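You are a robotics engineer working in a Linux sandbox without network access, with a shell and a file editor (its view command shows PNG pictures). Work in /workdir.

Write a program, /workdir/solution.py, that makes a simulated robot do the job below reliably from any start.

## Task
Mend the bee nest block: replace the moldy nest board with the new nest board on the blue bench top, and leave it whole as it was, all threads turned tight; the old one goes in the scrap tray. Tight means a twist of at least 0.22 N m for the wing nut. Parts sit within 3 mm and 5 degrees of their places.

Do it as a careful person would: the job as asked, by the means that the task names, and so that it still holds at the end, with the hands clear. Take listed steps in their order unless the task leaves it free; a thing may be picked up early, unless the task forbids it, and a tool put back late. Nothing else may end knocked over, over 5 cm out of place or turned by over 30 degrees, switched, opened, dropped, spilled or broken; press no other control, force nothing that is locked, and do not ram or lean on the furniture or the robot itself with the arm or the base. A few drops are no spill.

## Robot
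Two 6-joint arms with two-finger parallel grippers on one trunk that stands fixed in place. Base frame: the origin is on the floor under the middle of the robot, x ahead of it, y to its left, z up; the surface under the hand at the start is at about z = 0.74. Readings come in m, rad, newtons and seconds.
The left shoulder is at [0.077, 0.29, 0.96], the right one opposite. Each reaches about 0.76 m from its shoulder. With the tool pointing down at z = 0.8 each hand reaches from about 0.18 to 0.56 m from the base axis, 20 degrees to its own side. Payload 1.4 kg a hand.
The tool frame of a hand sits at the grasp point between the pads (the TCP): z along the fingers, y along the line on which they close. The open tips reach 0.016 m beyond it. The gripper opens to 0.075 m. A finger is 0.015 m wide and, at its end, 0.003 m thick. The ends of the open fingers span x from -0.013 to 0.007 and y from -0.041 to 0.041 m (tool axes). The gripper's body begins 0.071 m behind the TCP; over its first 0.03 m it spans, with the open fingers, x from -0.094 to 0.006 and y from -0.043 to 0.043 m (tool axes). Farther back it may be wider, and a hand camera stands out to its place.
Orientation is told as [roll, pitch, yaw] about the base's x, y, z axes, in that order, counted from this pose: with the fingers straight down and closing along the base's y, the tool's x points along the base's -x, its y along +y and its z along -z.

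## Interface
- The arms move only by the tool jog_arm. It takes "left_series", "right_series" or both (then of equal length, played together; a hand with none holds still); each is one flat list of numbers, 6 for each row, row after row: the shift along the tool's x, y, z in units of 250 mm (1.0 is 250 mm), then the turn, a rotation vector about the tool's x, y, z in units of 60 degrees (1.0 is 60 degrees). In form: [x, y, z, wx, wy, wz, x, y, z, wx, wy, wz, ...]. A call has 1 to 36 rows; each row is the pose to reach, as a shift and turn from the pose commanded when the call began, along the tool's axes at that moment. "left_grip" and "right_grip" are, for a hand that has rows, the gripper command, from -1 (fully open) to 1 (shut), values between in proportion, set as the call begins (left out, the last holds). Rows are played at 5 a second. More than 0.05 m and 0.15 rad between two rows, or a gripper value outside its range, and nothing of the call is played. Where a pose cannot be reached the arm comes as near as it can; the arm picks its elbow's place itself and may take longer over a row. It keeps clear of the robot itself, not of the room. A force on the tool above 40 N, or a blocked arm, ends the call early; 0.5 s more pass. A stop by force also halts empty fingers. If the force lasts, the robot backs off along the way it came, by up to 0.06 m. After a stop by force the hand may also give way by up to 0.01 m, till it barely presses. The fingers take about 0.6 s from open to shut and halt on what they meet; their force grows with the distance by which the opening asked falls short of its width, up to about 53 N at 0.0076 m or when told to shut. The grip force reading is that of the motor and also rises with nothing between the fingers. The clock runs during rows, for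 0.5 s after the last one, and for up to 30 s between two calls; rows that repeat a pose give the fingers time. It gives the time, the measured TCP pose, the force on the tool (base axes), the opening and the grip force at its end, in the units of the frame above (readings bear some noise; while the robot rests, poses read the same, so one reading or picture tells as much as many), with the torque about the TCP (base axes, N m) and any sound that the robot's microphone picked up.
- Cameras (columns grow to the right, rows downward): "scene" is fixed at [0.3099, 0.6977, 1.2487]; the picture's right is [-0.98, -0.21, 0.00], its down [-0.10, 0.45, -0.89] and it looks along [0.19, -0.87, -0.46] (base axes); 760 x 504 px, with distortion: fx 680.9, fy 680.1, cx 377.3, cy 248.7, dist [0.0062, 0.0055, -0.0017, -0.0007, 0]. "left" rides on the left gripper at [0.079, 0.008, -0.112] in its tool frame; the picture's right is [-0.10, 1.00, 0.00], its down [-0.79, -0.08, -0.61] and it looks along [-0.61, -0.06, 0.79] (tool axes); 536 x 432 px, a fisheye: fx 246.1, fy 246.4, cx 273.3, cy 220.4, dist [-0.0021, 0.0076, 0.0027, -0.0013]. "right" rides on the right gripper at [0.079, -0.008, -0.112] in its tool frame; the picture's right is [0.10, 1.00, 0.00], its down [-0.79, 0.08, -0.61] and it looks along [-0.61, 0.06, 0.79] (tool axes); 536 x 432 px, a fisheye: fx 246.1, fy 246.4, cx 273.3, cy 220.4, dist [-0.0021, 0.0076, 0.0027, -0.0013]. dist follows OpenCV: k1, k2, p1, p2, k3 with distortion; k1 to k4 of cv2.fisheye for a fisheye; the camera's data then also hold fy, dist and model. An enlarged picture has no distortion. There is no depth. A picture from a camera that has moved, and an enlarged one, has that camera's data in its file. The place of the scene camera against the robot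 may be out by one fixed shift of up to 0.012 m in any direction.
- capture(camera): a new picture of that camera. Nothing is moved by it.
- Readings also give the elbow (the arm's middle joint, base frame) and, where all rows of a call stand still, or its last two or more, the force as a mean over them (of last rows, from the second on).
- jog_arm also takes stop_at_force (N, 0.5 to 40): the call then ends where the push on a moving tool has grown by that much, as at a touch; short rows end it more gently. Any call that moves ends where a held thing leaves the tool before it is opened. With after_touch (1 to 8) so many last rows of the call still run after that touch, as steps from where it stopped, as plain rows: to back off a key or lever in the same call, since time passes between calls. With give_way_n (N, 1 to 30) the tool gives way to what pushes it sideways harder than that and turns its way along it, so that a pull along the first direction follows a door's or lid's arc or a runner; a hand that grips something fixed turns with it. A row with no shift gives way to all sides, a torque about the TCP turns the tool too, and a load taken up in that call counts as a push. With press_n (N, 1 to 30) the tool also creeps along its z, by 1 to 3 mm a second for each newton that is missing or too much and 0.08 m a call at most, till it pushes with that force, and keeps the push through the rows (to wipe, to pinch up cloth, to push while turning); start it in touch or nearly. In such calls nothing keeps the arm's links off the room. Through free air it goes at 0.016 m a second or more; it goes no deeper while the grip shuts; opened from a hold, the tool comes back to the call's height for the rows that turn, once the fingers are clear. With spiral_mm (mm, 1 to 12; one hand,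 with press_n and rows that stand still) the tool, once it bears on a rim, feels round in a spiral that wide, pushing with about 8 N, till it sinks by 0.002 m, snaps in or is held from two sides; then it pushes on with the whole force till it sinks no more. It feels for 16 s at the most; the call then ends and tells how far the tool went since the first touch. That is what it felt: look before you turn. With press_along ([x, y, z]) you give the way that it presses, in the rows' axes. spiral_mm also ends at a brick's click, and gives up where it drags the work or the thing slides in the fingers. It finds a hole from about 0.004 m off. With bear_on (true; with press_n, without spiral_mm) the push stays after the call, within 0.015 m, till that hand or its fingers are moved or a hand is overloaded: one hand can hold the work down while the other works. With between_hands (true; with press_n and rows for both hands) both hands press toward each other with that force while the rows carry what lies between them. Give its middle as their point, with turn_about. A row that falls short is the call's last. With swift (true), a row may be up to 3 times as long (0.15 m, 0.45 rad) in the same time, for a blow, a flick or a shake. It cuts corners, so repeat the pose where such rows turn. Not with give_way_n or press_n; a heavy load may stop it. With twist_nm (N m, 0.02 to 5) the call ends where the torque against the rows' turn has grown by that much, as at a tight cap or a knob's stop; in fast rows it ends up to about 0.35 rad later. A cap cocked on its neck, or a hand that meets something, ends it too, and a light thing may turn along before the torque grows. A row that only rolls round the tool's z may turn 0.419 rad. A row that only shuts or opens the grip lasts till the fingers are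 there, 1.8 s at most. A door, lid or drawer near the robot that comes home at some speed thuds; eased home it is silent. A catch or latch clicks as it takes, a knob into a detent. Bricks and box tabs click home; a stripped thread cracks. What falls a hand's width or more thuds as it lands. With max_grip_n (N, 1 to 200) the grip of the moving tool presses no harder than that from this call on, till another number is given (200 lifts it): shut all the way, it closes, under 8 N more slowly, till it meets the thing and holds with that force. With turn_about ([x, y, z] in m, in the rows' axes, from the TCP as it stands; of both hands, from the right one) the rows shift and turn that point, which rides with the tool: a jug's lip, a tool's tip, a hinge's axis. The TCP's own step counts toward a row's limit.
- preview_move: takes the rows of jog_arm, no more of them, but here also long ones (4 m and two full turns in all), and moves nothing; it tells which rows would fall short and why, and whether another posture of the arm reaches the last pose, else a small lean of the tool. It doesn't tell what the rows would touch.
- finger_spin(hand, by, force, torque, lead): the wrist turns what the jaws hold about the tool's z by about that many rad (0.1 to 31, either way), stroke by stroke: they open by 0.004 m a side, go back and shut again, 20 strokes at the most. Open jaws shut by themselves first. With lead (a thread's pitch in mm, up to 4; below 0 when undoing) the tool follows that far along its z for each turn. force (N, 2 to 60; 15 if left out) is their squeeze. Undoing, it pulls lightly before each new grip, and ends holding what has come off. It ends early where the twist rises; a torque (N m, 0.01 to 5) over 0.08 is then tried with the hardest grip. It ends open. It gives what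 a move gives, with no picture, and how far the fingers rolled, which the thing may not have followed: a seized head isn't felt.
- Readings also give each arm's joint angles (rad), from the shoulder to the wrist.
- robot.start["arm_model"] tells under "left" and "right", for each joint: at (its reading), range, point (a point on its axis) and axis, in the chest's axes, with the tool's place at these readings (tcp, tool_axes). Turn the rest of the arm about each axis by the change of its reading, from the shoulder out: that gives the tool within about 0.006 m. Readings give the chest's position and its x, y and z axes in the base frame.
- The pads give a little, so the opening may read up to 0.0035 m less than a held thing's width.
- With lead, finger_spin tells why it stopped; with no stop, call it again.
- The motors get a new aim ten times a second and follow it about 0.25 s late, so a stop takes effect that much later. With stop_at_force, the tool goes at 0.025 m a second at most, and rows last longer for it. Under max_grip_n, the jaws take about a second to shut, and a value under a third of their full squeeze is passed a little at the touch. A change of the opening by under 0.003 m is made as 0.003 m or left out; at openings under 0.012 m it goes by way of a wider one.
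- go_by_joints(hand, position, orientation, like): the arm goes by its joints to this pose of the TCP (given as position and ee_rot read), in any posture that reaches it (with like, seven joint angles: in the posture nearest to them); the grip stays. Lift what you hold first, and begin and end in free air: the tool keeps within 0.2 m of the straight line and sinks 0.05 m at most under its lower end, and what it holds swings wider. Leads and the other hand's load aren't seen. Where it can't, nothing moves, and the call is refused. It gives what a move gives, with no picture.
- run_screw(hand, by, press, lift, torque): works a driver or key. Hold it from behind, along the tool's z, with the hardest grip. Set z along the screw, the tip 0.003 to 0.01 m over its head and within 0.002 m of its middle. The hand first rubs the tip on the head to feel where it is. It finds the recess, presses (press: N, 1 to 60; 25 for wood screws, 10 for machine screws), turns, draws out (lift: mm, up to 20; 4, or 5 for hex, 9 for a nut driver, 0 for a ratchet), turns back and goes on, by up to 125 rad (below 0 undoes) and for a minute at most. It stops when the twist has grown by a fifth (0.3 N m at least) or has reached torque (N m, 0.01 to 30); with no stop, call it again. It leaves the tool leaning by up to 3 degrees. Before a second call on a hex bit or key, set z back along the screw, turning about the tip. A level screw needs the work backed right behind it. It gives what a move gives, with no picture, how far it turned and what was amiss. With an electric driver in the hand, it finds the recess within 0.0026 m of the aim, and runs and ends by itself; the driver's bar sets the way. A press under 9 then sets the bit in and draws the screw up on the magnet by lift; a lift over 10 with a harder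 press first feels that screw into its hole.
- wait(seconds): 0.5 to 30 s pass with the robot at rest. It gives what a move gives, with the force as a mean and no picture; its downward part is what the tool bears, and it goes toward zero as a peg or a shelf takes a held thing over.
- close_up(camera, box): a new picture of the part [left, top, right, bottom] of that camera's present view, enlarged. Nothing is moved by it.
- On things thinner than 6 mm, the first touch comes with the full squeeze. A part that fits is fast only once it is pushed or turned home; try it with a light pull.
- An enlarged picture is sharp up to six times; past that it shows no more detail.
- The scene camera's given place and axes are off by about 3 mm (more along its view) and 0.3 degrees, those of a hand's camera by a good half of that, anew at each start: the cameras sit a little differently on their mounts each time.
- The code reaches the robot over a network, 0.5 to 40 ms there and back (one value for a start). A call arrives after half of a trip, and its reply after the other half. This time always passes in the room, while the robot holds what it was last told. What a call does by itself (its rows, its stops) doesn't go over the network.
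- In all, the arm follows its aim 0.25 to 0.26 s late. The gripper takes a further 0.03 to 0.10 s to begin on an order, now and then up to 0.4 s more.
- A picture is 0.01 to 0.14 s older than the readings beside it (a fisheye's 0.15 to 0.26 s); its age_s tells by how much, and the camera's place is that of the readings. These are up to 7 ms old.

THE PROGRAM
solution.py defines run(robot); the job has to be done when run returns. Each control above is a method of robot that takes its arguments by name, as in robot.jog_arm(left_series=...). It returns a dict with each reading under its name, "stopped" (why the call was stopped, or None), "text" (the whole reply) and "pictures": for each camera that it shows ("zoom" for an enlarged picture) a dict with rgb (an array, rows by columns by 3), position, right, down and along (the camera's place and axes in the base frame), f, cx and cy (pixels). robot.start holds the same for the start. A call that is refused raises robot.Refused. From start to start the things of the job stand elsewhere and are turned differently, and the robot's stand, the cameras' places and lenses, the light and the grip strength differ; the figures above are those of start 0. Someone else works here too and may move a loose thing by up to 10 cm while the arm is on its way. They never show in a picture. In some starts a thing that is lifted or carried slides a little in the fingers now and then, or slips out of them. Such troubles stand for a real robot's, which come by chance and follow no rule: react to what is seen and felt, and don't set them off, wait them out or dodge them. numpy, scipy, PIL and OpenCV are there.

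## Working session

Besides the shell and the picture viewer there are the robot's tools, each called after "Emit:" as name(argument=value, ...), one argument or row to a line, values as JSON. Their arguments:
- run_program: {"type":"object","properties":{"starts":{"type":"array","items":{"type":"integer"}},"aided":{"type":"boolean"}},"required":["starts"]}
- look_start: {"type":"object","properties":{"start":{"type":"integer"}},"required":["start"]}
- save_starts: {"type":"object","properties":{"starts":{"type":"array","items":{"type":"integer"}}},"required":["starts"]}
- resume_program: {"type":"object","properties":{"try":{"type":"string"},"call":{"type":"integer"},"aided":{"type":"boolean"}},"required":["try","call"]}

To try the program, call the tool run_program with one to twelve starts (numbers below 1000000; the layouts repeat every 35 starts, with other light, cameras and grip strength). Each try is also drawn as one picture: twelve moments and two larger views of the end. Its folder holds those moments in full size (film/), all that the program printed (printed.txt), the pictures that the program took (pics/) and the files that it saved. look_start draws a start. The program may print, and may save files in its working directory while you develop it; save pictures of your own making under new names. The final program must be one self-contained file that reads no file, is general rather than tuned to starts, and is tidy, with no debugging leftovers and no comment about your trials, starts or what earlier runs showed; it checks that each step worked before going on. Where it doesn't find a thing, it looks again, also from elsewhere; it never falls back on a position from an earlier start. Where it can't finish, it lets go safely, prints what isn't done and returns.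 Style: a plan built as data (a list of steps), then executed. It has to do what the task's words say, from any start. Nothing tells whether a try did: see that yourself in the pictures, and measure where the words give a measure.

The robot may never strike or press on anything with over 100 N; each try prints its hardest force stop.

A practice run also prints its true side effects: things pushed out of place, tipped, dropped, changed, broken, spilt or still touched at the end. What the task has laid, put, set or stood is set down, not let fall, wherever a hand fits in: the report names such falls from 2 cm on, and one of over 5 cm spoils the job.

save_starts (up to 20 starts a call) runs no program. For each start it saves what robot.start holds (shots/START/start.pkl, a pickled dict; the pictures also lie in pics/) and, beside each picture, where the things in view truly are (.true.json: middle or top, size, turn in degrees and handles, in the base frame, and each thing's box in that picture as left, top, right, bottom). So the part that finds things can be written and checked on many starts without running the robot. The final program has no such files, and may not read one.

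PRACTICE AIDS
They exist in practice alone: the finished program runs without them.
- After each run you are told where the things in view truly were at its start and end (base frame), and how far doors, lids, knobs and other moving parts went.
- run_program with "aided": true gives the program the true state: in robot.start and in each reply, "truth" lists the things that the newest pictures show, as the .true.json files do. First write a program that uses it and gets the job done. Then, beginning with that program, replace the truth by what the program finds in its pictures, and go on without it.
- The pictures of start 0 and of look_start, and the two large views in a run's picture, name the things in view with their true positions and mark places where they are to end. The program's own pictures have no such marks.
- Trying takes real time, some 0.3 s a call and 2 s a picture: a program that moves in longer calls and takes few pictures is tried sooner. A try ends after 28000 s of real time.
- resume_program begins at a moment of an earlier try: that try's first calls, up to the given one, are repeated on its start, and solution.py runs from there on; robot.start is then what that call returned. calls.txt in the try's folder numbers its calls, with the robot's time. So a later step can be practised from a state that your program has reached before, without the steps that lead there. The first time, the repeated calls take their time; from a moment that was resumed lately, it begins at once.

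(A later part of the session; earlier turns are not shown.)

Emit:
run_program(
  starts=[0,1,4,7,11,14,16,21,25,26,30,33],
  aided=true,
)

```text
start 0: the program ran to its end; ended at 561 s after 692 calls; force stops 0; side effects: none; picture: runs/017_start0/film.png
truly, at the start (base frame, m): nest board middle [0.455, 0.035, 0.769], turned -30.0 degrees; nest board middle [0.455, 0.035, 0.784], turned -30.0 degrees; nest board middle [0.565, 0.191, 0.747], turned -88.0 degrees; nest board middle [0.455, 0.035, 0.814], turned -30.0 degrees; nest board middle [0.455, 0.035, 0.829], turned -30.0 degrees; roof board middle [0.455, 0.035, 0.845], turned -30.0 degrees; wing nut middle [0.426, -0.015, 0.862], turned -30.0 degrees; wing nut middle [0.484, 0.085, 0.862], turned -30.0 degrees; moldy nest board middle [0.455, 0.035, 0.799], turned -30.0 degrees; scrap tray top [0.561, -0.2, 0.744], turned -118.0 degrees; nest block foot middle [0.455, 0.035, 0.804], turned -30.0 degrees; escape cone middle [0.32, -0.4, 0.766], turned -90.0 degrees; scrap tray middle [0.561, -0.2, 0.751], turned -118.0 degrees; escape cone middle [0.32, -0.47, 0.766], turned -90.0 degrees
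truly, at the end (base frame, m): nest board middle [0.493, 0.025, 0.769], turned 8.0 degrees; nest board middle [0.493, 0.025, 0.784], turned 8.0 degrees; nest board middle [0.565, 0.191, 0.747], turned -88.0 degrees; nest board middle [0.493, 0.025, 0.814], turned 8.0 degrees; nest board middle [0.493, 0.025, 0.829], turned 8.0 degrees; roof board middle [0.493, 0.025, 0.845], turned 8.0 degrees; wing nut middle [0.5, -0.033, 0.862], turned 7.0 degrees; wing nut middle [0.473, 0.09, 0.859], turned -148.0 degrees; moldy nest board middle [0.493, 0.025, 0.799], turned 8.0 degrees; scrap tray top [0.561, -0.2, 0.744], turned -118.0 degrees; escape cone middle [0.32, -0.4, 0.766], turned -90.0 degrees; escape cone middle [0.32, -0.47, 0.766], turned -90.0 degrees; mini hive roof middle [0.37, 0.65, 0.755], turned -90.0 degrees; short batten middle [0.507, -0.427, 0.749], turned 0.0 degrees; short batten middle [0.507, -0.48, 0.749], turned 0.0 degrees; frame feeder middle [0.55, 0.532, 0.795], turned -90.0 degrees
116 200s trying to take off wing nut 1: the block is not where it was
125 207s trying to take off wing nut 1: cannot make out wing nut 1 on its rod
266 288s trying to take off wing nut 1: cannot find wing nut 1
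408 372s trying to take off wing nut 1: cannot find wing nut 1
547 458s trying to take off wing nut 1: cannot find wing nut 1
689 551s trying to take off wing nut 1: cannot find wing nut 1
689 551s not done: take off wing nut 1; take off wing nut 2; lay the roof aside; lay nest board 5 aside; lay nest board 4 aside; put the moldy board in the scrap tray; put the new nest board on the block; put nest board 4 on the block; put nest board 5 on the block; put the roof on the block; screw wing nut 1 on; screw wing nut 2 on; tighten wing nut 1; tighten wing nut 2; check that wing nut 1 is still tight; check that wing nut 2 is still tight; put the block back in its place; look the block over
692 561s The nest block is not mended.
692 561s end real 1294 s

start 1: the program ran to its end; ended at 1384 s after 865 calls; force stops 0; side effects: none; picture: runs/017_start1/film.png
truly, at the start (base frame, m): nest board middle [0.405, 0.085, 0.769], turned -30.0 degrees; nest board middle [0.405, 0.085, 0.784], turned -30.0 degrees; nest board middle [0.375, 0.272, 0.747], turned 116.0 degrees; nest board middle [0.405, 0.085, 0.814], turned -30.0 degrees; nest board middle [0.405, 0.085, 0.829], turned -30.0 degrees; roof board middle [0.405, 0.085, 0.845], turned -30.0 degrees; wing nut middle [0.376, 0.035, 0.862], turned -30.0 degrees; wing nut middle [0.434, 0.135, 0.862], turned -30.0 degrees; moldy nest board middle [0.405, 0.085, 0.799], turned -30.0 degrees; scrap tray top [0.394, -0.133, 0.744], turned -94.0 degrees; scrap tray middle [0.394, -0.133, 0.751], turned -94.0 degrees; nest block foot middle [0.405, 0.085, 0.804], turned -30.0 degrees; escape cone middle [0.27, -0.35, 0.766], turned -90.0 degrees; escape cone middle [0.27, -0.42, 0.766],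 turned -90.0 degrees; short batten middle [0.457, -0.377, 0.749], turned 0.0 degrees; frame feeder middle [0.5, 0.583, 0.795], turned -90.0 degrees
truly, at the end (base frame, m): nest board middle [0.406, 0.086, 0.769], turned -30.0 degrees; nest board middle [0.406, 0.086, 0.784], turned -30.0 degrees; nest board middle [0.406, 0.086, 0.799], turned 150.0 degrees; nest board middle [0.406, 0.086, 0.814], turned -30.0 degrees; nest board middle [0.407, 0.086, 0.829], turned -30.0 degrees; roof board middle [0.407, 0.086, 0.844], turned -30.0 degrees; wing nut middle [0.377, 0.035, 0.862], turned 21.0 degrees; wing nut middle [0.435, 0.136, 0.862], turned 38.0 degrees; moldy nest board middle [0.395, -0.133, 0.751], turned -94.0 degrees; scrap tray top [0.394, -0.133, 0.744], turned -94.0 degrees; escape cone middle [0.27, -0.42, 0.766], turned -90.0 degrees; escape cone middle [0.27, -0.35, 0.766], turned -90.0 degrees; short batten middle [0.457, -0.43, 0.749], turned 0.0 degrees; short batten middle [0.457, -0.377, 0.749], turned 0.0 degrees; mini hive roof middle [0.32, 0.7, 0.755], turned -90.0 degrees; frame feeder middle [0.5, 0.583, 0.795], turned -90.0 degrees
138 236s trying to take off wing nut 2: cannot make out wing nut 2 on its rod
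149 246s trying to take off wing nut 2: cannot make out wing nut 2 on its rod
160 256s trying to take off wing nut 2: cannot make out wing nut 2 on its rod
171 267s trying to take off wing nut 2: cannot make out wing nut 2 on its rod
865 1384s The nest block is mended.
865 1384s end real 1998 s

start 4: the program ran to its end; ended at 1302 s after 802 calls; force stops 0; side effects: none; picture: runs/017_start4/film.png
truly, at the start (base frame, m): nest board middle [0.405, -0.065, 0.769], turned -30.0 degrees; nest board middle [0.405, -0.065, 0.784], turned -30.0 degrees; nest board middle [0.436, 0.206, 0.747], turned -149.0 degrees; nest board middle [0.405, -0.065, 0.814], turned -30.0 degrees; nest board middle [0.405, -0.065, 0.829], turned -30.0 degrees; roof board middle [0.405, -0.065, 0.845], turned -30.0 degrees; wing nut middle [0.376, -0.115, 0.862], turned -30.0 degrees; wing nut middle [0.434, -0.015, 0.862], turned -30.0 degrees; moldy nest board middle [0.405, -0.065, 0.799], turned -30.0 degrees; scrap tray top [0.424, -0.326, 0.744], turned -100.0 degrees; nest block foot middle [0.405, -0.065, 0.804], turned -30.0 degrees; scrap tray middle [0.424, -0.326, 0.751], turned -100.0 degrees; escape cone middle [0.27, -0.5, 0.766], turned -90.0 degrees
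truly, at the end (base frame, m): nest board middle [0.408, -0.066, 0.769], turned -30.0 degrees; nest board middle [0.408, -0.066, 0.784], turned -30.0 degrees; nest board middle [0.408, -0.067, 0.799], turned 150.0 degrees; nest board middle [0.408, -0.066, 0.814], turned -30.0 degrees; nest board middle [0.408, -0.066, 0.829], turned -30.0 degrees; roof board middle [0.408, -0.066, 0.844], turned -30.0 degrees; wing nut middle [0.379, -0.116, 0.862], turned -89.0 degrees; wing nut middle [0.437, -0.016, 0.862], turned 106.0 degrees; moldy nest board middle [0.425, -0.324, 0.751], turned -100.0 degrees; scrap tray top [0.424, -0.326, 0.744], turned -100.0 degrees; escape cone middle [0.27, -0.5, 0.766], turned -90.0 degrees; escape cone middle [0.27, -0.57, 0.766], turned -90.0 degrees; mini hive roof middle [0.32, 0.55, 0.755], turned -90.0 degrees; scrap tray middle [0.424, -0.326, 0.751], turned -100.0 degrees; frame feeder middle [0.5, 0.432, 0.795], turned -90.0 degrees; mini frame middle [0.5, 0.477, 0.795], turned -90.0 degrees
802 1302s The nest block is mended.
802 1302s end real 1962 s

start 7: the program ran to its end; ended at 1391 s after 842 calls; force stops 0; side effects: none; picture: runs/017_start7/film.png
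truly, at the start (base frame, m): nest board middle [0.405, -0.015, 0.769], turned -30.0 degrees; nest board middle [0.405, -0.015, 0.784], turned -30.0 degrees; nest board middle [0.419, 0.199, 0.747], turned 138.0 degrees; nest board middle [0.405, -0.015, 0.814], turned -30.0 degrees; nest board middle [0.405, -0.015, 0.829], turned -30.0 degrees; roof board middle [0.405, -0.015, 0.845], turned -30.0 degrees; wing nut middle [0.376, -0.065, 0.862], turned -30.0 degrees; wing nut middle [0.434, 0.035, 0.862], turned -30.0 degrees; moldy nest board middle [0.405, -0.015, 0.799], turned -30.0 degrees; scrap tray top [0.355, -0.292, 0.744], turned -77.0 degrees; scrap tray middle [0.355, -0.292, 0.751], turned -77.0 degrees; nest block foot middle [0.405, -0.015, 0.804], turned -30.0 degrees; escape cone middle [0.27, -0.45, 0.766], turned -90.0 degrees; short batten middle [0.457, -0.477, 0.749], turned 0.0 degrees; escape cone middle [0.27, -0.52, 0.766], turned -90.0 degrees; leaflet middle [0.667, 0.062, 0.873], turned -99.0 degrees
truly, at the end (base frame, m): nest board middle [0.408, -0.015, 0.769], turned -30.0 degrees; nest board middle [0.408, -0.015, 0.784], turned -30.0 degrees; nest board middle [0.408, -0.015, 0.799], turned 150.0 degrees; nest board middle [0.408, -0.015, 0.814], turned -30.0 degrees; nest board middle [0.408, -0.014, 0.829], turned -30.0 degrees; roof board middle [0.408, -0.014, 0.844], turned -30.0 degrees; wing nut middle [0.38, -0.065, 0.862], turned 106.0 degrees; wing nut middle [0.437, 0.036, 0.862], turned 37.0 degrees; moldy nest board middle [0.354, -0.293, 0.751], turned -77.0 degrees; scrap tray top [0.355, -0.292, 0.744], turned -77.0 degrees; escape cone middle [0.27, -0.45, 0.766], turned -90.0 degrees; escape cone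 middle [0.27, -0.52, 0.766], turned -90.0 degrees; scrap tray middle [0.355, -0.292, 0.751], turned -77.0 degrees; mini hive roof middle [0.32, 0.6, 0.755], turned -90.0 degrees; frame feeder middle [0.5, 0.482, 0.795], turned -90.0 degrees; short batten middle [0.457, -0.477, 0.749], turned 0.0 degrees
319 558s trying to put the new nest board on the block: the new nest board is not where it was
371 625s trying to put nest board 4 on the block: the left arm stopped short: stopped in row 8 (left hand): the held thing left the tool; the commanded pose is now the measured one
451 722s trying to put the roof on the block: the fingers did not get round the roof
842 1391s The nest block is mended.
842 1391s end real 1942 s

start 11: the program ran to its end; ended at 1448 s after 915 calls; force stops 0; side effects: none; picture: runs/017_start11/film.png
truly, at the start (base frame, m): nest board middle [0.405, 0.035, 0.769], turned -30.0 degrees; nest board middle [0.405, 0.035, 0.784], turned -30.0 degrees; nest board middle [0.317, 0.278, 0.747], turned -7.0 degrees; nest board middle [0.405, 0.035, 0.814], turned -30.0 degrees; nest board middle [0.405, 0.035, 0.829], turned -30.0 degrees; roof board middle [0.405, 0.035, 0.845], turned -30.0 degrees; wing nut middle [0.376, -0.015, 0.862], turned -30.0 degrees; wing nut middle [0.434, 0.085, 0.862], turned -30.0 degrees; moldy nest board middle [0.405, 0.035, 0.799], turned -30.0 degrees; scrap tray top [0.351, -0.242, 0.744], turned -79.0 degrees; scrap tray middle [0.351, -0.242, 0.751], turned -79.0 degrees; nest block foot middle [0.405, 0.035, 0.804], turned -30.0 degrees; escape cone middle [0.27, -0.4, 0.766], turned -90.0 degrees; escape cone middle [0.27, -0.47, 0.766], turned -90.0 degrees; short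 batten middle [0.457, -0.427, 0.749], turned 0.0 degrees
truly, at the end (base frame, m): nest board middle [0.405, 0.037, 0.769], turned -30.0 degrees; nest board middle [0.405, 0.037, 0.784], turned -30.0 degrees; nest board middle [0.405, 0.037, 0.799], turned -30.0 degrees; nest board middle [0.405, 0.037, 0.814], turned -30.0 degrees; nest board middle [0.405, 0.037, 0.829], turned -30.0 degrees; roof board middle [0.405, 0.037, 0.844], turned -30.0 degrees; wing nut middle [0.377, -0.014, 0.862], turned 108.0 degrees; wing nut middle [0.434, 0.087, 0.862], turned 37.0 degrees; moldy nest board middle [0.351, -0.244, 0.751], turned -79.0 degrees; scrap tray top [0.351, -0.242, 0.744], turned -79.0 degrees; escape cone middle [0.27, -0.4, 0.766], turned -90.0 degrees; escape cone middle [0.27, -0.47, 0.766], turned -90.0 degrees; scrap tray middle [0.351, -0.242, 0.751], turned -79.0 degrees; short batten middle [0.457, -0.427, 0.749], turned 0.0 degrees; mini hive roof middle [0.32, 0.65, 0.755], turned -90.0 degrees; short batten middle [0.457, -0.48, 0.749], turned 0.0 degrees
201 366s trying to take off wing nut 2: the right arm stopped short: stopped in row 7 (right hand): the held thing left the tool; the commanded pose is now the measured one
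302 509s trying to lay nest board 5 aside: nest board 5 sticks on the rods
915 1448s The nest block is mended.
915 1448s end real 2118 s

start 14: the program ran to its end; ended at 1517 s after 944 calls; force stops 0; side effects: none; picture: runs/017_start14/film.png
truly, at the start (base frame, m): nest board middle [0.505, 0.085, 0.769], turned -30.0 degrees; nest board middle [0.505, 0.085, 0.784], turned -30.0 degrees; nest board middle [0.451, 0.322, 0.747], turned 76.0 degrees; nest board middle [0.505, 0.085, 0.814], turned -30.0 degrees; nest board middle [0.505, 0.085, 0.829], turned -30.0 degrees; roof board middle [0.505, 0.085, 0.845], turned -30.0 degrees; wing nut middle [0.476, 0.035, 0.862], turned -30.0 degrees; wing nut middle [0.534, 0.135, 0.862], turned -30.0 degrees; moldy nest board middle [0.505, 0.085, 0.799], turned -30.0 degrees; scrap tray top [0.537, -0.199, 0.744], turned -92.0 degrees; nest block foot middle [0.505, 0.085, 0.804], turned -30.0 degrees; escape cone middle [0.37, -0.35, 0.766], turned -90.0 degrees; scrap tray middle [0.537, -0.199, 0.751], turned -92.0 degrees; escape cone middle [0.37, -0.42, 0.766], turned -90.0 degrees
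truly, at the end (base frame, m): nest board middle [0.507, 0.081, 0.769], turned -30.0 degrees; nest board middle [0.507, 0.081, 0.784], turned -30.0 degrees; nest board middle [0.507, 0.081, 0.799], turned 150.0 degrees; nest board middle [0.507, 0.081, 0.814], turned -30.0 degrees; nest board middle [0.507, 0.081, 0.829], turned -30.0 degrees; roof board middle [0.507, 0.081, 0.844], turned -30.0 degrees; wing nut middle [0.478, 0.031, 0.862], turned 19.0 degrees; wing nut middle [0.536, 0.131, 0.862], turned 51.0 degrees; moldy nest board middle [0.536, -0.199, 0.751], turned -92.0 degrees; scrap tray top [0.537, -0.199, 0.744], turned -92.0 degrees; escape cone middle [0.37, -0.42, 0.766], turned -90.0 degrees; escape cone middle [0.37, -0.35, 0.766], turned -90.0 degrees; short batten middle [0.557, -0.43, 0.749], turned 0.0 degrees; short batten middle [0.557, -0.377, 0.749], turned 0.0 degrees; long batten middle [0.347, -0.735, 0.749], turned -90.0 degrees; mini hive roof middle [0.42, 0.7, 0.755], turned -90.0 degrees
123 212s trying to take off wing nut 1: the left arm stopped short: stopped in row 4 (left hand): the held thing left the tool; the commanded pose is now the measured one
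883 1439s trying to put the block back in its place: the fingers did not get round the roof
944 1517s The nest block is mended.
944 1517s end real 2289 s

start 16: the program ran to its end; ended at 1557 s after 996 calls; force stops 0; side effects: none; picture: runs/017_start16/film.png
truly, at the start (base frame, m): nest board middle [0.505, 0.135, 0.769], turned -30.0 degrees; nest board middle [0.505, 0.135, 0.784], turned -30.0 degrees; nest board middle [0.605, 0.367, 0.747], turned -86.0 degrees; nest board middle [0.505, 0.135, 0.814], turned -30.0 degrees; nest board middle [0.505, 0.135, 0.829], turned -30.0 degrees; roof board middle [0.505, 0.135, 0.845], turned -30.0 degrees; wing nut middle [0.476, 0.085, 0.862], turned -30.0 degrees; wing nut middle [0.534, 0.185, 0.862], turned -30.0 degrees; moldy nest board middle [0.505, 0.135, 0.799], turned -30.0 degrees; scrap tray top [0.469, -0.144, 0.744], turned -68.0 degrees; nest block foot middle [0.505, 0.135, 0.804], turned -30.0 degrees; scrap tray middle [0.469, -0.144, 0.751], turned -68.0 degrees; escape cone middle [0.37, -0.3, 0.766], turned -90.0 degrees; escape cone middle [0.37, -0.37, 0.766], turned -90.0 degrees
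truly, at the end (base frame, m): nest board middle [0.508, 0.137, 0.769], turned -29.0 degrees; nest board middle [0.508, 0.137, 0.784], turned -29.0 degrees; nest board middle [0.508, 0.137, 0.799], turned -29.0 degrees; nest board middle [0.508, 0.138, 0.814], turned -29.0 degrees; nest board middle [0.508, 0.137, 0.829], turned -29.0 degrees; roof board middle [0.508, 0.137, 0.844], turned -30.0 degrees; wing nut middle [0.48, 0.086, 0.862], turned 30.0 degrees; wing nut middle [0.537, 0.187, 0.862], turned 52.0 degrees; moldy nest board middle [0.464, -0.145, 0.751], turned -68.0 degrees; scrap tray top [0.469, -0.144, 0.744], turned -68.0 degrees; escape cone middle [0.37, -0.37, 0.766], turned -90.0 degrees; escape cone middle [0.37, -0.3, 0.766], turned -90.0 degrees; long batten middle [0.347, -0.685, 0.749], turned -90.0 degrees; long batten middle [0.4, -0.685, 0.749], turned -90.0 degrees; short batten middle [0.557, -0.38, 0.749], turned 0.0 degrees; short batten middle [0.557, -0.327, 0.749], turned 0.0 degrees
996 1557s The nest block is mended.
996 1557s end real 2145 s

start 21: the program ran to its end; ended at 1301 s after 803 calls; force stops 0; side effects: none; picture: runs/017_start21/film.png
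truly, at the start (base frame, m): nest board middle [0.355, 0.085, 0.769], turned -30.0 degrees; nest board middle [0.355, 0.085, 0.784], turned -30.0 degrees; nest board middle [0.348, 0.283, 0.747], turned -56.0 degrees; nest board middle [0.355, 0.085, 0.814], turned -30.0 degrees; nest board middle [0.355, 0.085, 0.829], turned -30.0 degrees; roof board middle [0.355, 0.085, 0.845], turned -30.0 degrees; wing nut middle [0.326, 0.035, 0.862], turned -30.0 degrees; wing nut middle [0.384, 0.135, 0.862], turned -30.0 degrees; moldy nest board middle [0.355, 0.085, 0.799], turned -30.0 degrees; scrap tray top [0.456, -0.143, 0.744], turned -89.0 degrees; nest block foot middle [0.355, 0.085, 0.804], turned -30.0 degrees; scrap tray middle [0.456, -0.143, 0.751], turned -89.0 degrees; escape cone middle [0.22, -0.35, 0.766], turned -90.0 degrees; short batten middle [0.407, -0.377, 0.749], turned 0.0 degrees; escape cone middle [0.22, -0.42, 0.766], turned -90.0 degrees; leaflet middle [0.695, 0.115, 0.873], turned -85.0 degrees
truly, at the end (base frame, m): nest board middle [0.356, 0.087, 0.769], turned -30.0 degrees; nest board middle [0.356, 0.086, 0.784], turned -29.0 degrees; nest board middle [0.357, 0.087, 0.799], turned -30.0 degrees; nest board middle [0.357, 0.087, 0.814], turned -30.0 degrees; nest board middle [0.357, 0.087, 0.829], turned -30.0 degrees; roof board middle [0.356, 0.087, 0.844], turned -30.0 degrees; wing nut middle [0.328, 0.036, 0.862], turned 22.0 degrees; wing nut middle [0.385, 0.137, 0.862], turned 24.0 degrees; moldy nest board middle [0.455, -0.146, 0.751], turned -89.0 degrees; scrap tray top [0.456, -0.143, 0.744], turned -89.0 degrees; escape cone middle [0.22, -0.42, 0.766], turned -90.0 degrees; escape cone middle [0.22,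 -0.35, 0.766], turned -90.0 degrees; short batten middle [0.407, -0.43, 0.749], turned 0.0 degrees; short batten middle [0.407, -0.377, 0.749], turned 0.0 degrees; frame feeder middle [0.45, 0.582, 0.795], turned -90.0 degrees; mini frame middle [0.45, 0.628, 0.795], turned -90.0 degrees
803 1301s The nest block is mended.
803 1301s end real 1932 s

start 25: the program ran to its end; ended at 1539 s after 981 calls; force stops 0; side effects: none; picture: runs/017_start25/film.png
truly, at the start (base frame, m): nest board middle [0.505, -0.065, 0.769], turned -30.0 degrees; nest board middle [0.505, -0.065, 0.784], turned -30.0 degrees; nest board middle [0.428, 0.141, 0.747], turned -96.0 degrees; nest board middle [0.505, -0.065, 0.814], turned -30.0 degrees; nest board middle [0.505, -0.065, 0.829], turned -30.0 degrees; roof board middle [0.505, -0.065, 0.845], turned -30.0 degrees; wing nut middle [0.476, -0.115, 0.862], turned -30.0 degrees; wing nut middle [0.534, -0.015, 0.862], turned -30.0 degrees; moldy nest board middle [0.505, -0.065, 0.799], turned -30.0 degrees; scrap tray top [0.539, -0.292, 0.744], turned -73.0 degrees; nest block foot middle [0.505, -0.065, 0.804], turned -30.0 degrees; scrap tray middle [0.539, -0.292, 0.751], turned -73.0 degrees; escape cone middle [0.37, -0.5, 0.766], turned -90.0 degrees
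truly, at the end (base frame, m): nest board middle [0.505, -0.067, 0.769], turned -30.0 degrees; nest board middle [0.505, -0.067, 0.784], turned -30.0 degrees; nest board middle [0.506, -0.066, 0.799], turned 150.0 degrees; nest board middle [0.506, -0.066, 0.814], turned -30.0 degrees; nest board middle [0.506, -0.066, 0.829], turned -30.0 degrees; roof board middle [0.505, -0.066, 0.844], turned -30.0 degrees; wing nut middle [0.476, -0.117, 0.862], turned 103.0 degrees; wing nut middle [0.534, -0.016, 0.862], turned 38.0 degrees; moldy nest board middle [0.54, -0.292, 0.751], turned -73.0 degrees; scrap tray top [0.539, -0.292, 0.744], turned -73.0 degrees; escape cone middle [0.37, -0.5, 0.766], turned -90.0 degrees; escape cone middle [0.37, -0.57, 0.766], turned -90.0 degrees; mini hive roof middle [0.42, 0.55, 0.755], turned -90.0 degrees; frame feeder middle [0.6, 0.432, 0.795], turned -90.0 degrees; mini frame middle [0.6, 0.477, 0.795], turned -90.0 degrees; mini frame middle [0.6, 0.522, 0.795], turned -90.0 degrees
981 1539s The nest block is mended.
981 1539s end real 2128 s

start 26: the program ran to its end; ended at 1516 s after 932 calls; force stops 0; side effects: none; picture: runs/017_start26/film.png
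truly, at the start (base frame, m): nest board middle [0.505, 0.035, 0.769], turned -30.0 degrees; nest board middle [0.505, 0.035, 0.784], turned -30.0 degrees; nest board middle [0.493, 0.258, 0.747], turned 59.0 degrees; nest board middle [0.505, 0.035, 0.814], turned -30.0 degrees; nest board middle [0.505, 0.035, 0.829], turned -30.0 degrees; roof board middle [0.505, 0.035, 0.845], turned -30.0 degrees; wing nut middle [0.476, -0.015, 0.862], turned -30.0 degrees; wing nut middle [0.534, 0.085, 0.862], turned -30.0 degrees; moldy nest board middle [0.505, 0.035, 0.799], turned -30.0 degrees; scrap tray top [0.563, -0.239, 0.744], turned -58.0 degrees; nest block foot middle [0.505, 0.035, 0.804], turned -30.0 degrees; escape cone middle [0.37, -0.4, 0.766], turned -90.0 degrees; scrap tray middle [0.563, -0.239, 0.751], turned -58.0 degrees; escape cone middle [0.37, -0.47, 0.766], turned -90.0 degrees
truly, at the end (base frame, m): nest board middle [0.505, 0.034, 0.769], turned -31.0 degrees; nest board middle [0.505, 0.034, 0.784], turned -30.0 degrees; nest board middle [0.505, 0.034, 0.799], turned 150.0 degrees; nest board middle [0.505, 0.034, 0.814], turned -30.0 degrees; nest board middle [0.505, 0.034, 0.829], turned -30.0 degrees; roof board middle [0.505, 0.034, 0.844], turned -30.0 degrees; wing nut middle [0.476, -0.015, 0.862], turned 113.0 degrees; wing nut middle [0.534, 0.085, 0.862], turned 49.0 degrees; moldy nest board middle [0.566, -0.237, 0.751], turned -58.0 degrees; scrap tray top [0.563, -0.239, 0.744], turned -58.0 degrees; escape cone middle [0.37, -0.4, 0.766], turned -90.0 degrees; escape cone middle [0.37, -0.47, 0.766], turned -90.0 degrees; mini hive roof middle [0.42, 0.65, 0.755], turned -90.0 degrees; short batten middle [0.557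, -0.427, 0.749], turned 0.0 degrees; short batten middle [0.557, -0.48, 0.749], turned 0.0 degrees
154 268s trying to take off wing nut 2: the fingers missed wing nut 2
465 760s trying to put the roof on the block: the roof is not where it was
932 1516s The nest block is mended.
932 1516s end real 2104 s

start 30: the program ran to its end; ended at 1457 s after 918 calls; force stops 0; side effects: none; picture: runs/017_start30/film.png
truly, at the start (base frame, m): nest board middle [0.405, -0.065, 0.769], turned -30.0 degrees; nest board middle [0.405, -0.065, 0.784], turned -30.0 degrees; nest board middle [0.559, 0.11, 0.747], turned -12.0 degrees; nest board middle [0.405, -0.065, 0.814], turned -30.0 degrees; nest board middle [0.405, -0.065, 0.829], turned -30.0 degrees; roof board middle [0.405, -0.065, 0.845], turned -30.0 degrees; wing nut middle [0.376, -0.115, 0.862], turned -30.0 degrees; wing nut middle [0.434, -0.015, 0.862], turned -30.0 degrees; moldy nest board middle [0.405, -0.065, 0.799], turned -30.0 degrees; scrap tray top [0.434, -0.299, 0.744], turned -58.0 degrees; nest block foot middle [0.405, -0.065, 0.804], turned -30.0 degrees; scrap tray middle [0.434, -0.299, 0.751], turned -58.0 degrees; escape cone middle [0.27, -0.5, 0.766], turned -90.0 degrees
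truly, at the end (base frame, m): nest board middle [0.408, -0.064, 0.769], turned -30.0 degrees; nest board middle [0.408, -0.064, 0.784], turned -30.0 degrees; nest board middle [0.407, -0.064, 0.799], turned -30.0 degrees; nest board middle [0.407, -0.065, 0.814], turned -30.0 degrees; nest board middle [0.407, -0.065, 0.829], turned -30.0 degrees; roof board middle [0.407, -0.065, 0.844], turned -30.0 degrees; wing nut middle [0.379, -0.115, 0.862], turned 96.0 degrees; wing nut middle [0.437, -0.014, 0.862], turned 109.0 degrees; moldy nest board middle [0.433, -0.299, 0.751], turned -58.0 degrees; scrap tray top [0.434, -0.299, 0.744], turned -58.0 degrees; escape cone middle [0.27, -0.5, 0.766], turned -90.0 degrees; escape cone middle [0.27, -0.57, 0.766], turned -90.0 degrees; mini hive roof middle [0.32, 0.55, 0.755], turned -90.0 degrees; frame feeder middle [0.5, 0.432, 0.795], turned -90.0 degrees; mini frame middle [0.5, 0.477, 0.795], turned -90.0 degrees; scrap tray middle [0.434, -0.299, 0.751], turned -58.0 degrees
446 706s trying to put the roof on the block: the right arm stopped short: stopped in row 7 (right hand): the held thing left the tool; the commanded pose is now the measured one
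603 980s trying to screw wing nut 2 on: the fingers did not get round wing nut 2
635 1023s trying to screw wing nut 2 on: the fingers did not get round wing nut 2
918 1457s The nest block is mended.
918 1457s end real 2093 s

start 33: the program ran to its end; ended at 1347 s after 850 calls; force stops 0; side effects: none; picture: runs/017_start33/film.png
truly, at the start (base frame, m): nest board middle [0.455, 0.085, 0.769], turned -30.0 degrees; nest board middle [0.455, 0.085, 0.784], turned -30.0 degrees; nest board middle [0.519, 0.395, 0.747], turned -173.0 degrees; nest board middle [0.455, 0.085, 0.814], turned -30.0 degrees; nest board middle [0.455, 0.085, 0.829], turned -30.0 degrees; roof board middle [0.455, 0.085, 0.845], turned -30.0 degrees; wing nut middle [0.426, 0.035, 0.862], turned -30.0 degrees; wing nut middle [0.484, 0.135, 0.862], turned -30.0 degrees; moldy nest board middle [0.455, 0.085, 0.799], turned -30.0 degrees; scrap tray top [0.428, -0.175, 0.744], turned -106.0 degrees; nest block foot middle [0.455, 0.085, 0.804], turned -30.0 degrees; scrap tray middle [0.428, -0.175, 0.751], turned -106.0 degrees; escape cone middle [0.32, -0.35, 0.766], turned -90.0 degrees; escape cone middle [0.32, -0.42, 0.766], turned -90.0 degrees
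truly, at the end (base frame, m): nest board middle [0.456, 0.087, 0.769], turned -30.0 degrees; nest board middle [0.455, 0.088, 0.784], turned -30.0 degrees; nest board middle [0.456, 0.088, 0.799], turned -30.0 degrees; nest board middle [0.456, 0.088, 0.814], turned -30.0 degrees; nest board middle [0.456, 0.087, 0.829], turned -30.0 degrees; roof board middle [0.455, 0.087, 0.844], turned -30.0 degrees; wing nut middle [0.427, 0.037, 0.862], turned 29.0 degrees; wing nut middle [0.485, 0.137, 0.862], turned 49.0 degrees; moldy nest board middle [0.428, -0.176, 0.751], turned -106.0 degrees; scrap tray top [0.428, -0.175, 0.744], turned -106.0 degrees; escape cone middle [0.32, -0.42, 0.766], turned -90.0 degrees; escape cone middle [0.32, -0.35, 0.766], turned -90.0 degrees; short batten middle [0.507, -0.43, 0.749], turned 0.0 degrees; short batten middle [0.507, -0.377, 0.749], turned 0.0 degrees; long batten middle [0.297, -0.735, 0.749], turned -90.0 degrees; mini hive roof middle [0.37, 0.7, 0.755], turned -90.0 degrees
317 534s trying to put the moldy board in the scrap tray: the moldy board sticks on the rods
850 1347s The nest block is mended.
850 1347s end real 1914 s
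```

```bash
cd /workdir; ls; ls dev dev/src; wc -l dev/src/*; ls runs | tail -30
```

```text
dev
pics
runs
shots
solution.py
start0
dev:
an1.py
an2.py
an3.py
an4.py
an5.py
an6.py
an7.py
an8.py
an9.py
c1.py
c2.py
c3.py
c4.py
c5.py
c6.py
e1.py
e2.py
e3.py
e4.py
e5.py
e6.py
err.pkl
kin.py
lib.py
log.py
m0.png
m12.png
m24.png
mk.py
mm.py
mont.py
p1.py
plot.py
r1.py
r2.py
r3.py
r4.py
r5.py
rep.py
src
src_bak1
src_bak2
t1.py
t2.py
t3.py
t4.py
t5.py
t6.py
tab.py
v.png
vis0.py
x1.py
x2.py
x3.py
x4.py
xlib.py

dev/src:
a_geom.py
b_vision.py
c_chain.py
d_arm.py
e_bench.py
f_scene.py
g_plan.py
h_hands.py
i_job.py
  268 dev/src/a_geom.py
  143 dev/src/b_vision.py
   74 dev/src/c_chain.py
  267 dev/src/d_arm.py
  108 dev/src/e_bench.py
  285 dev/src/f_scene.py
  170 dev/src/g_plan.py
  341 dev/src/h_hands.py
  247 dev/src/i_job.py
 1903 total
013_start8
014_start1
015_start0
015_start1
015_start4
015_start5
016_start0
016_start1
016_start10
016_start11
016_start2
016_start3
016_start4
016_start5
016_start6
016_start7
016_start8
016_start9
017_start0
017_start1
017_start11
017_start14
017_start16
017_start21
017_start25
017_start26
017_start30
017_start33
017_start4
017_start7
```

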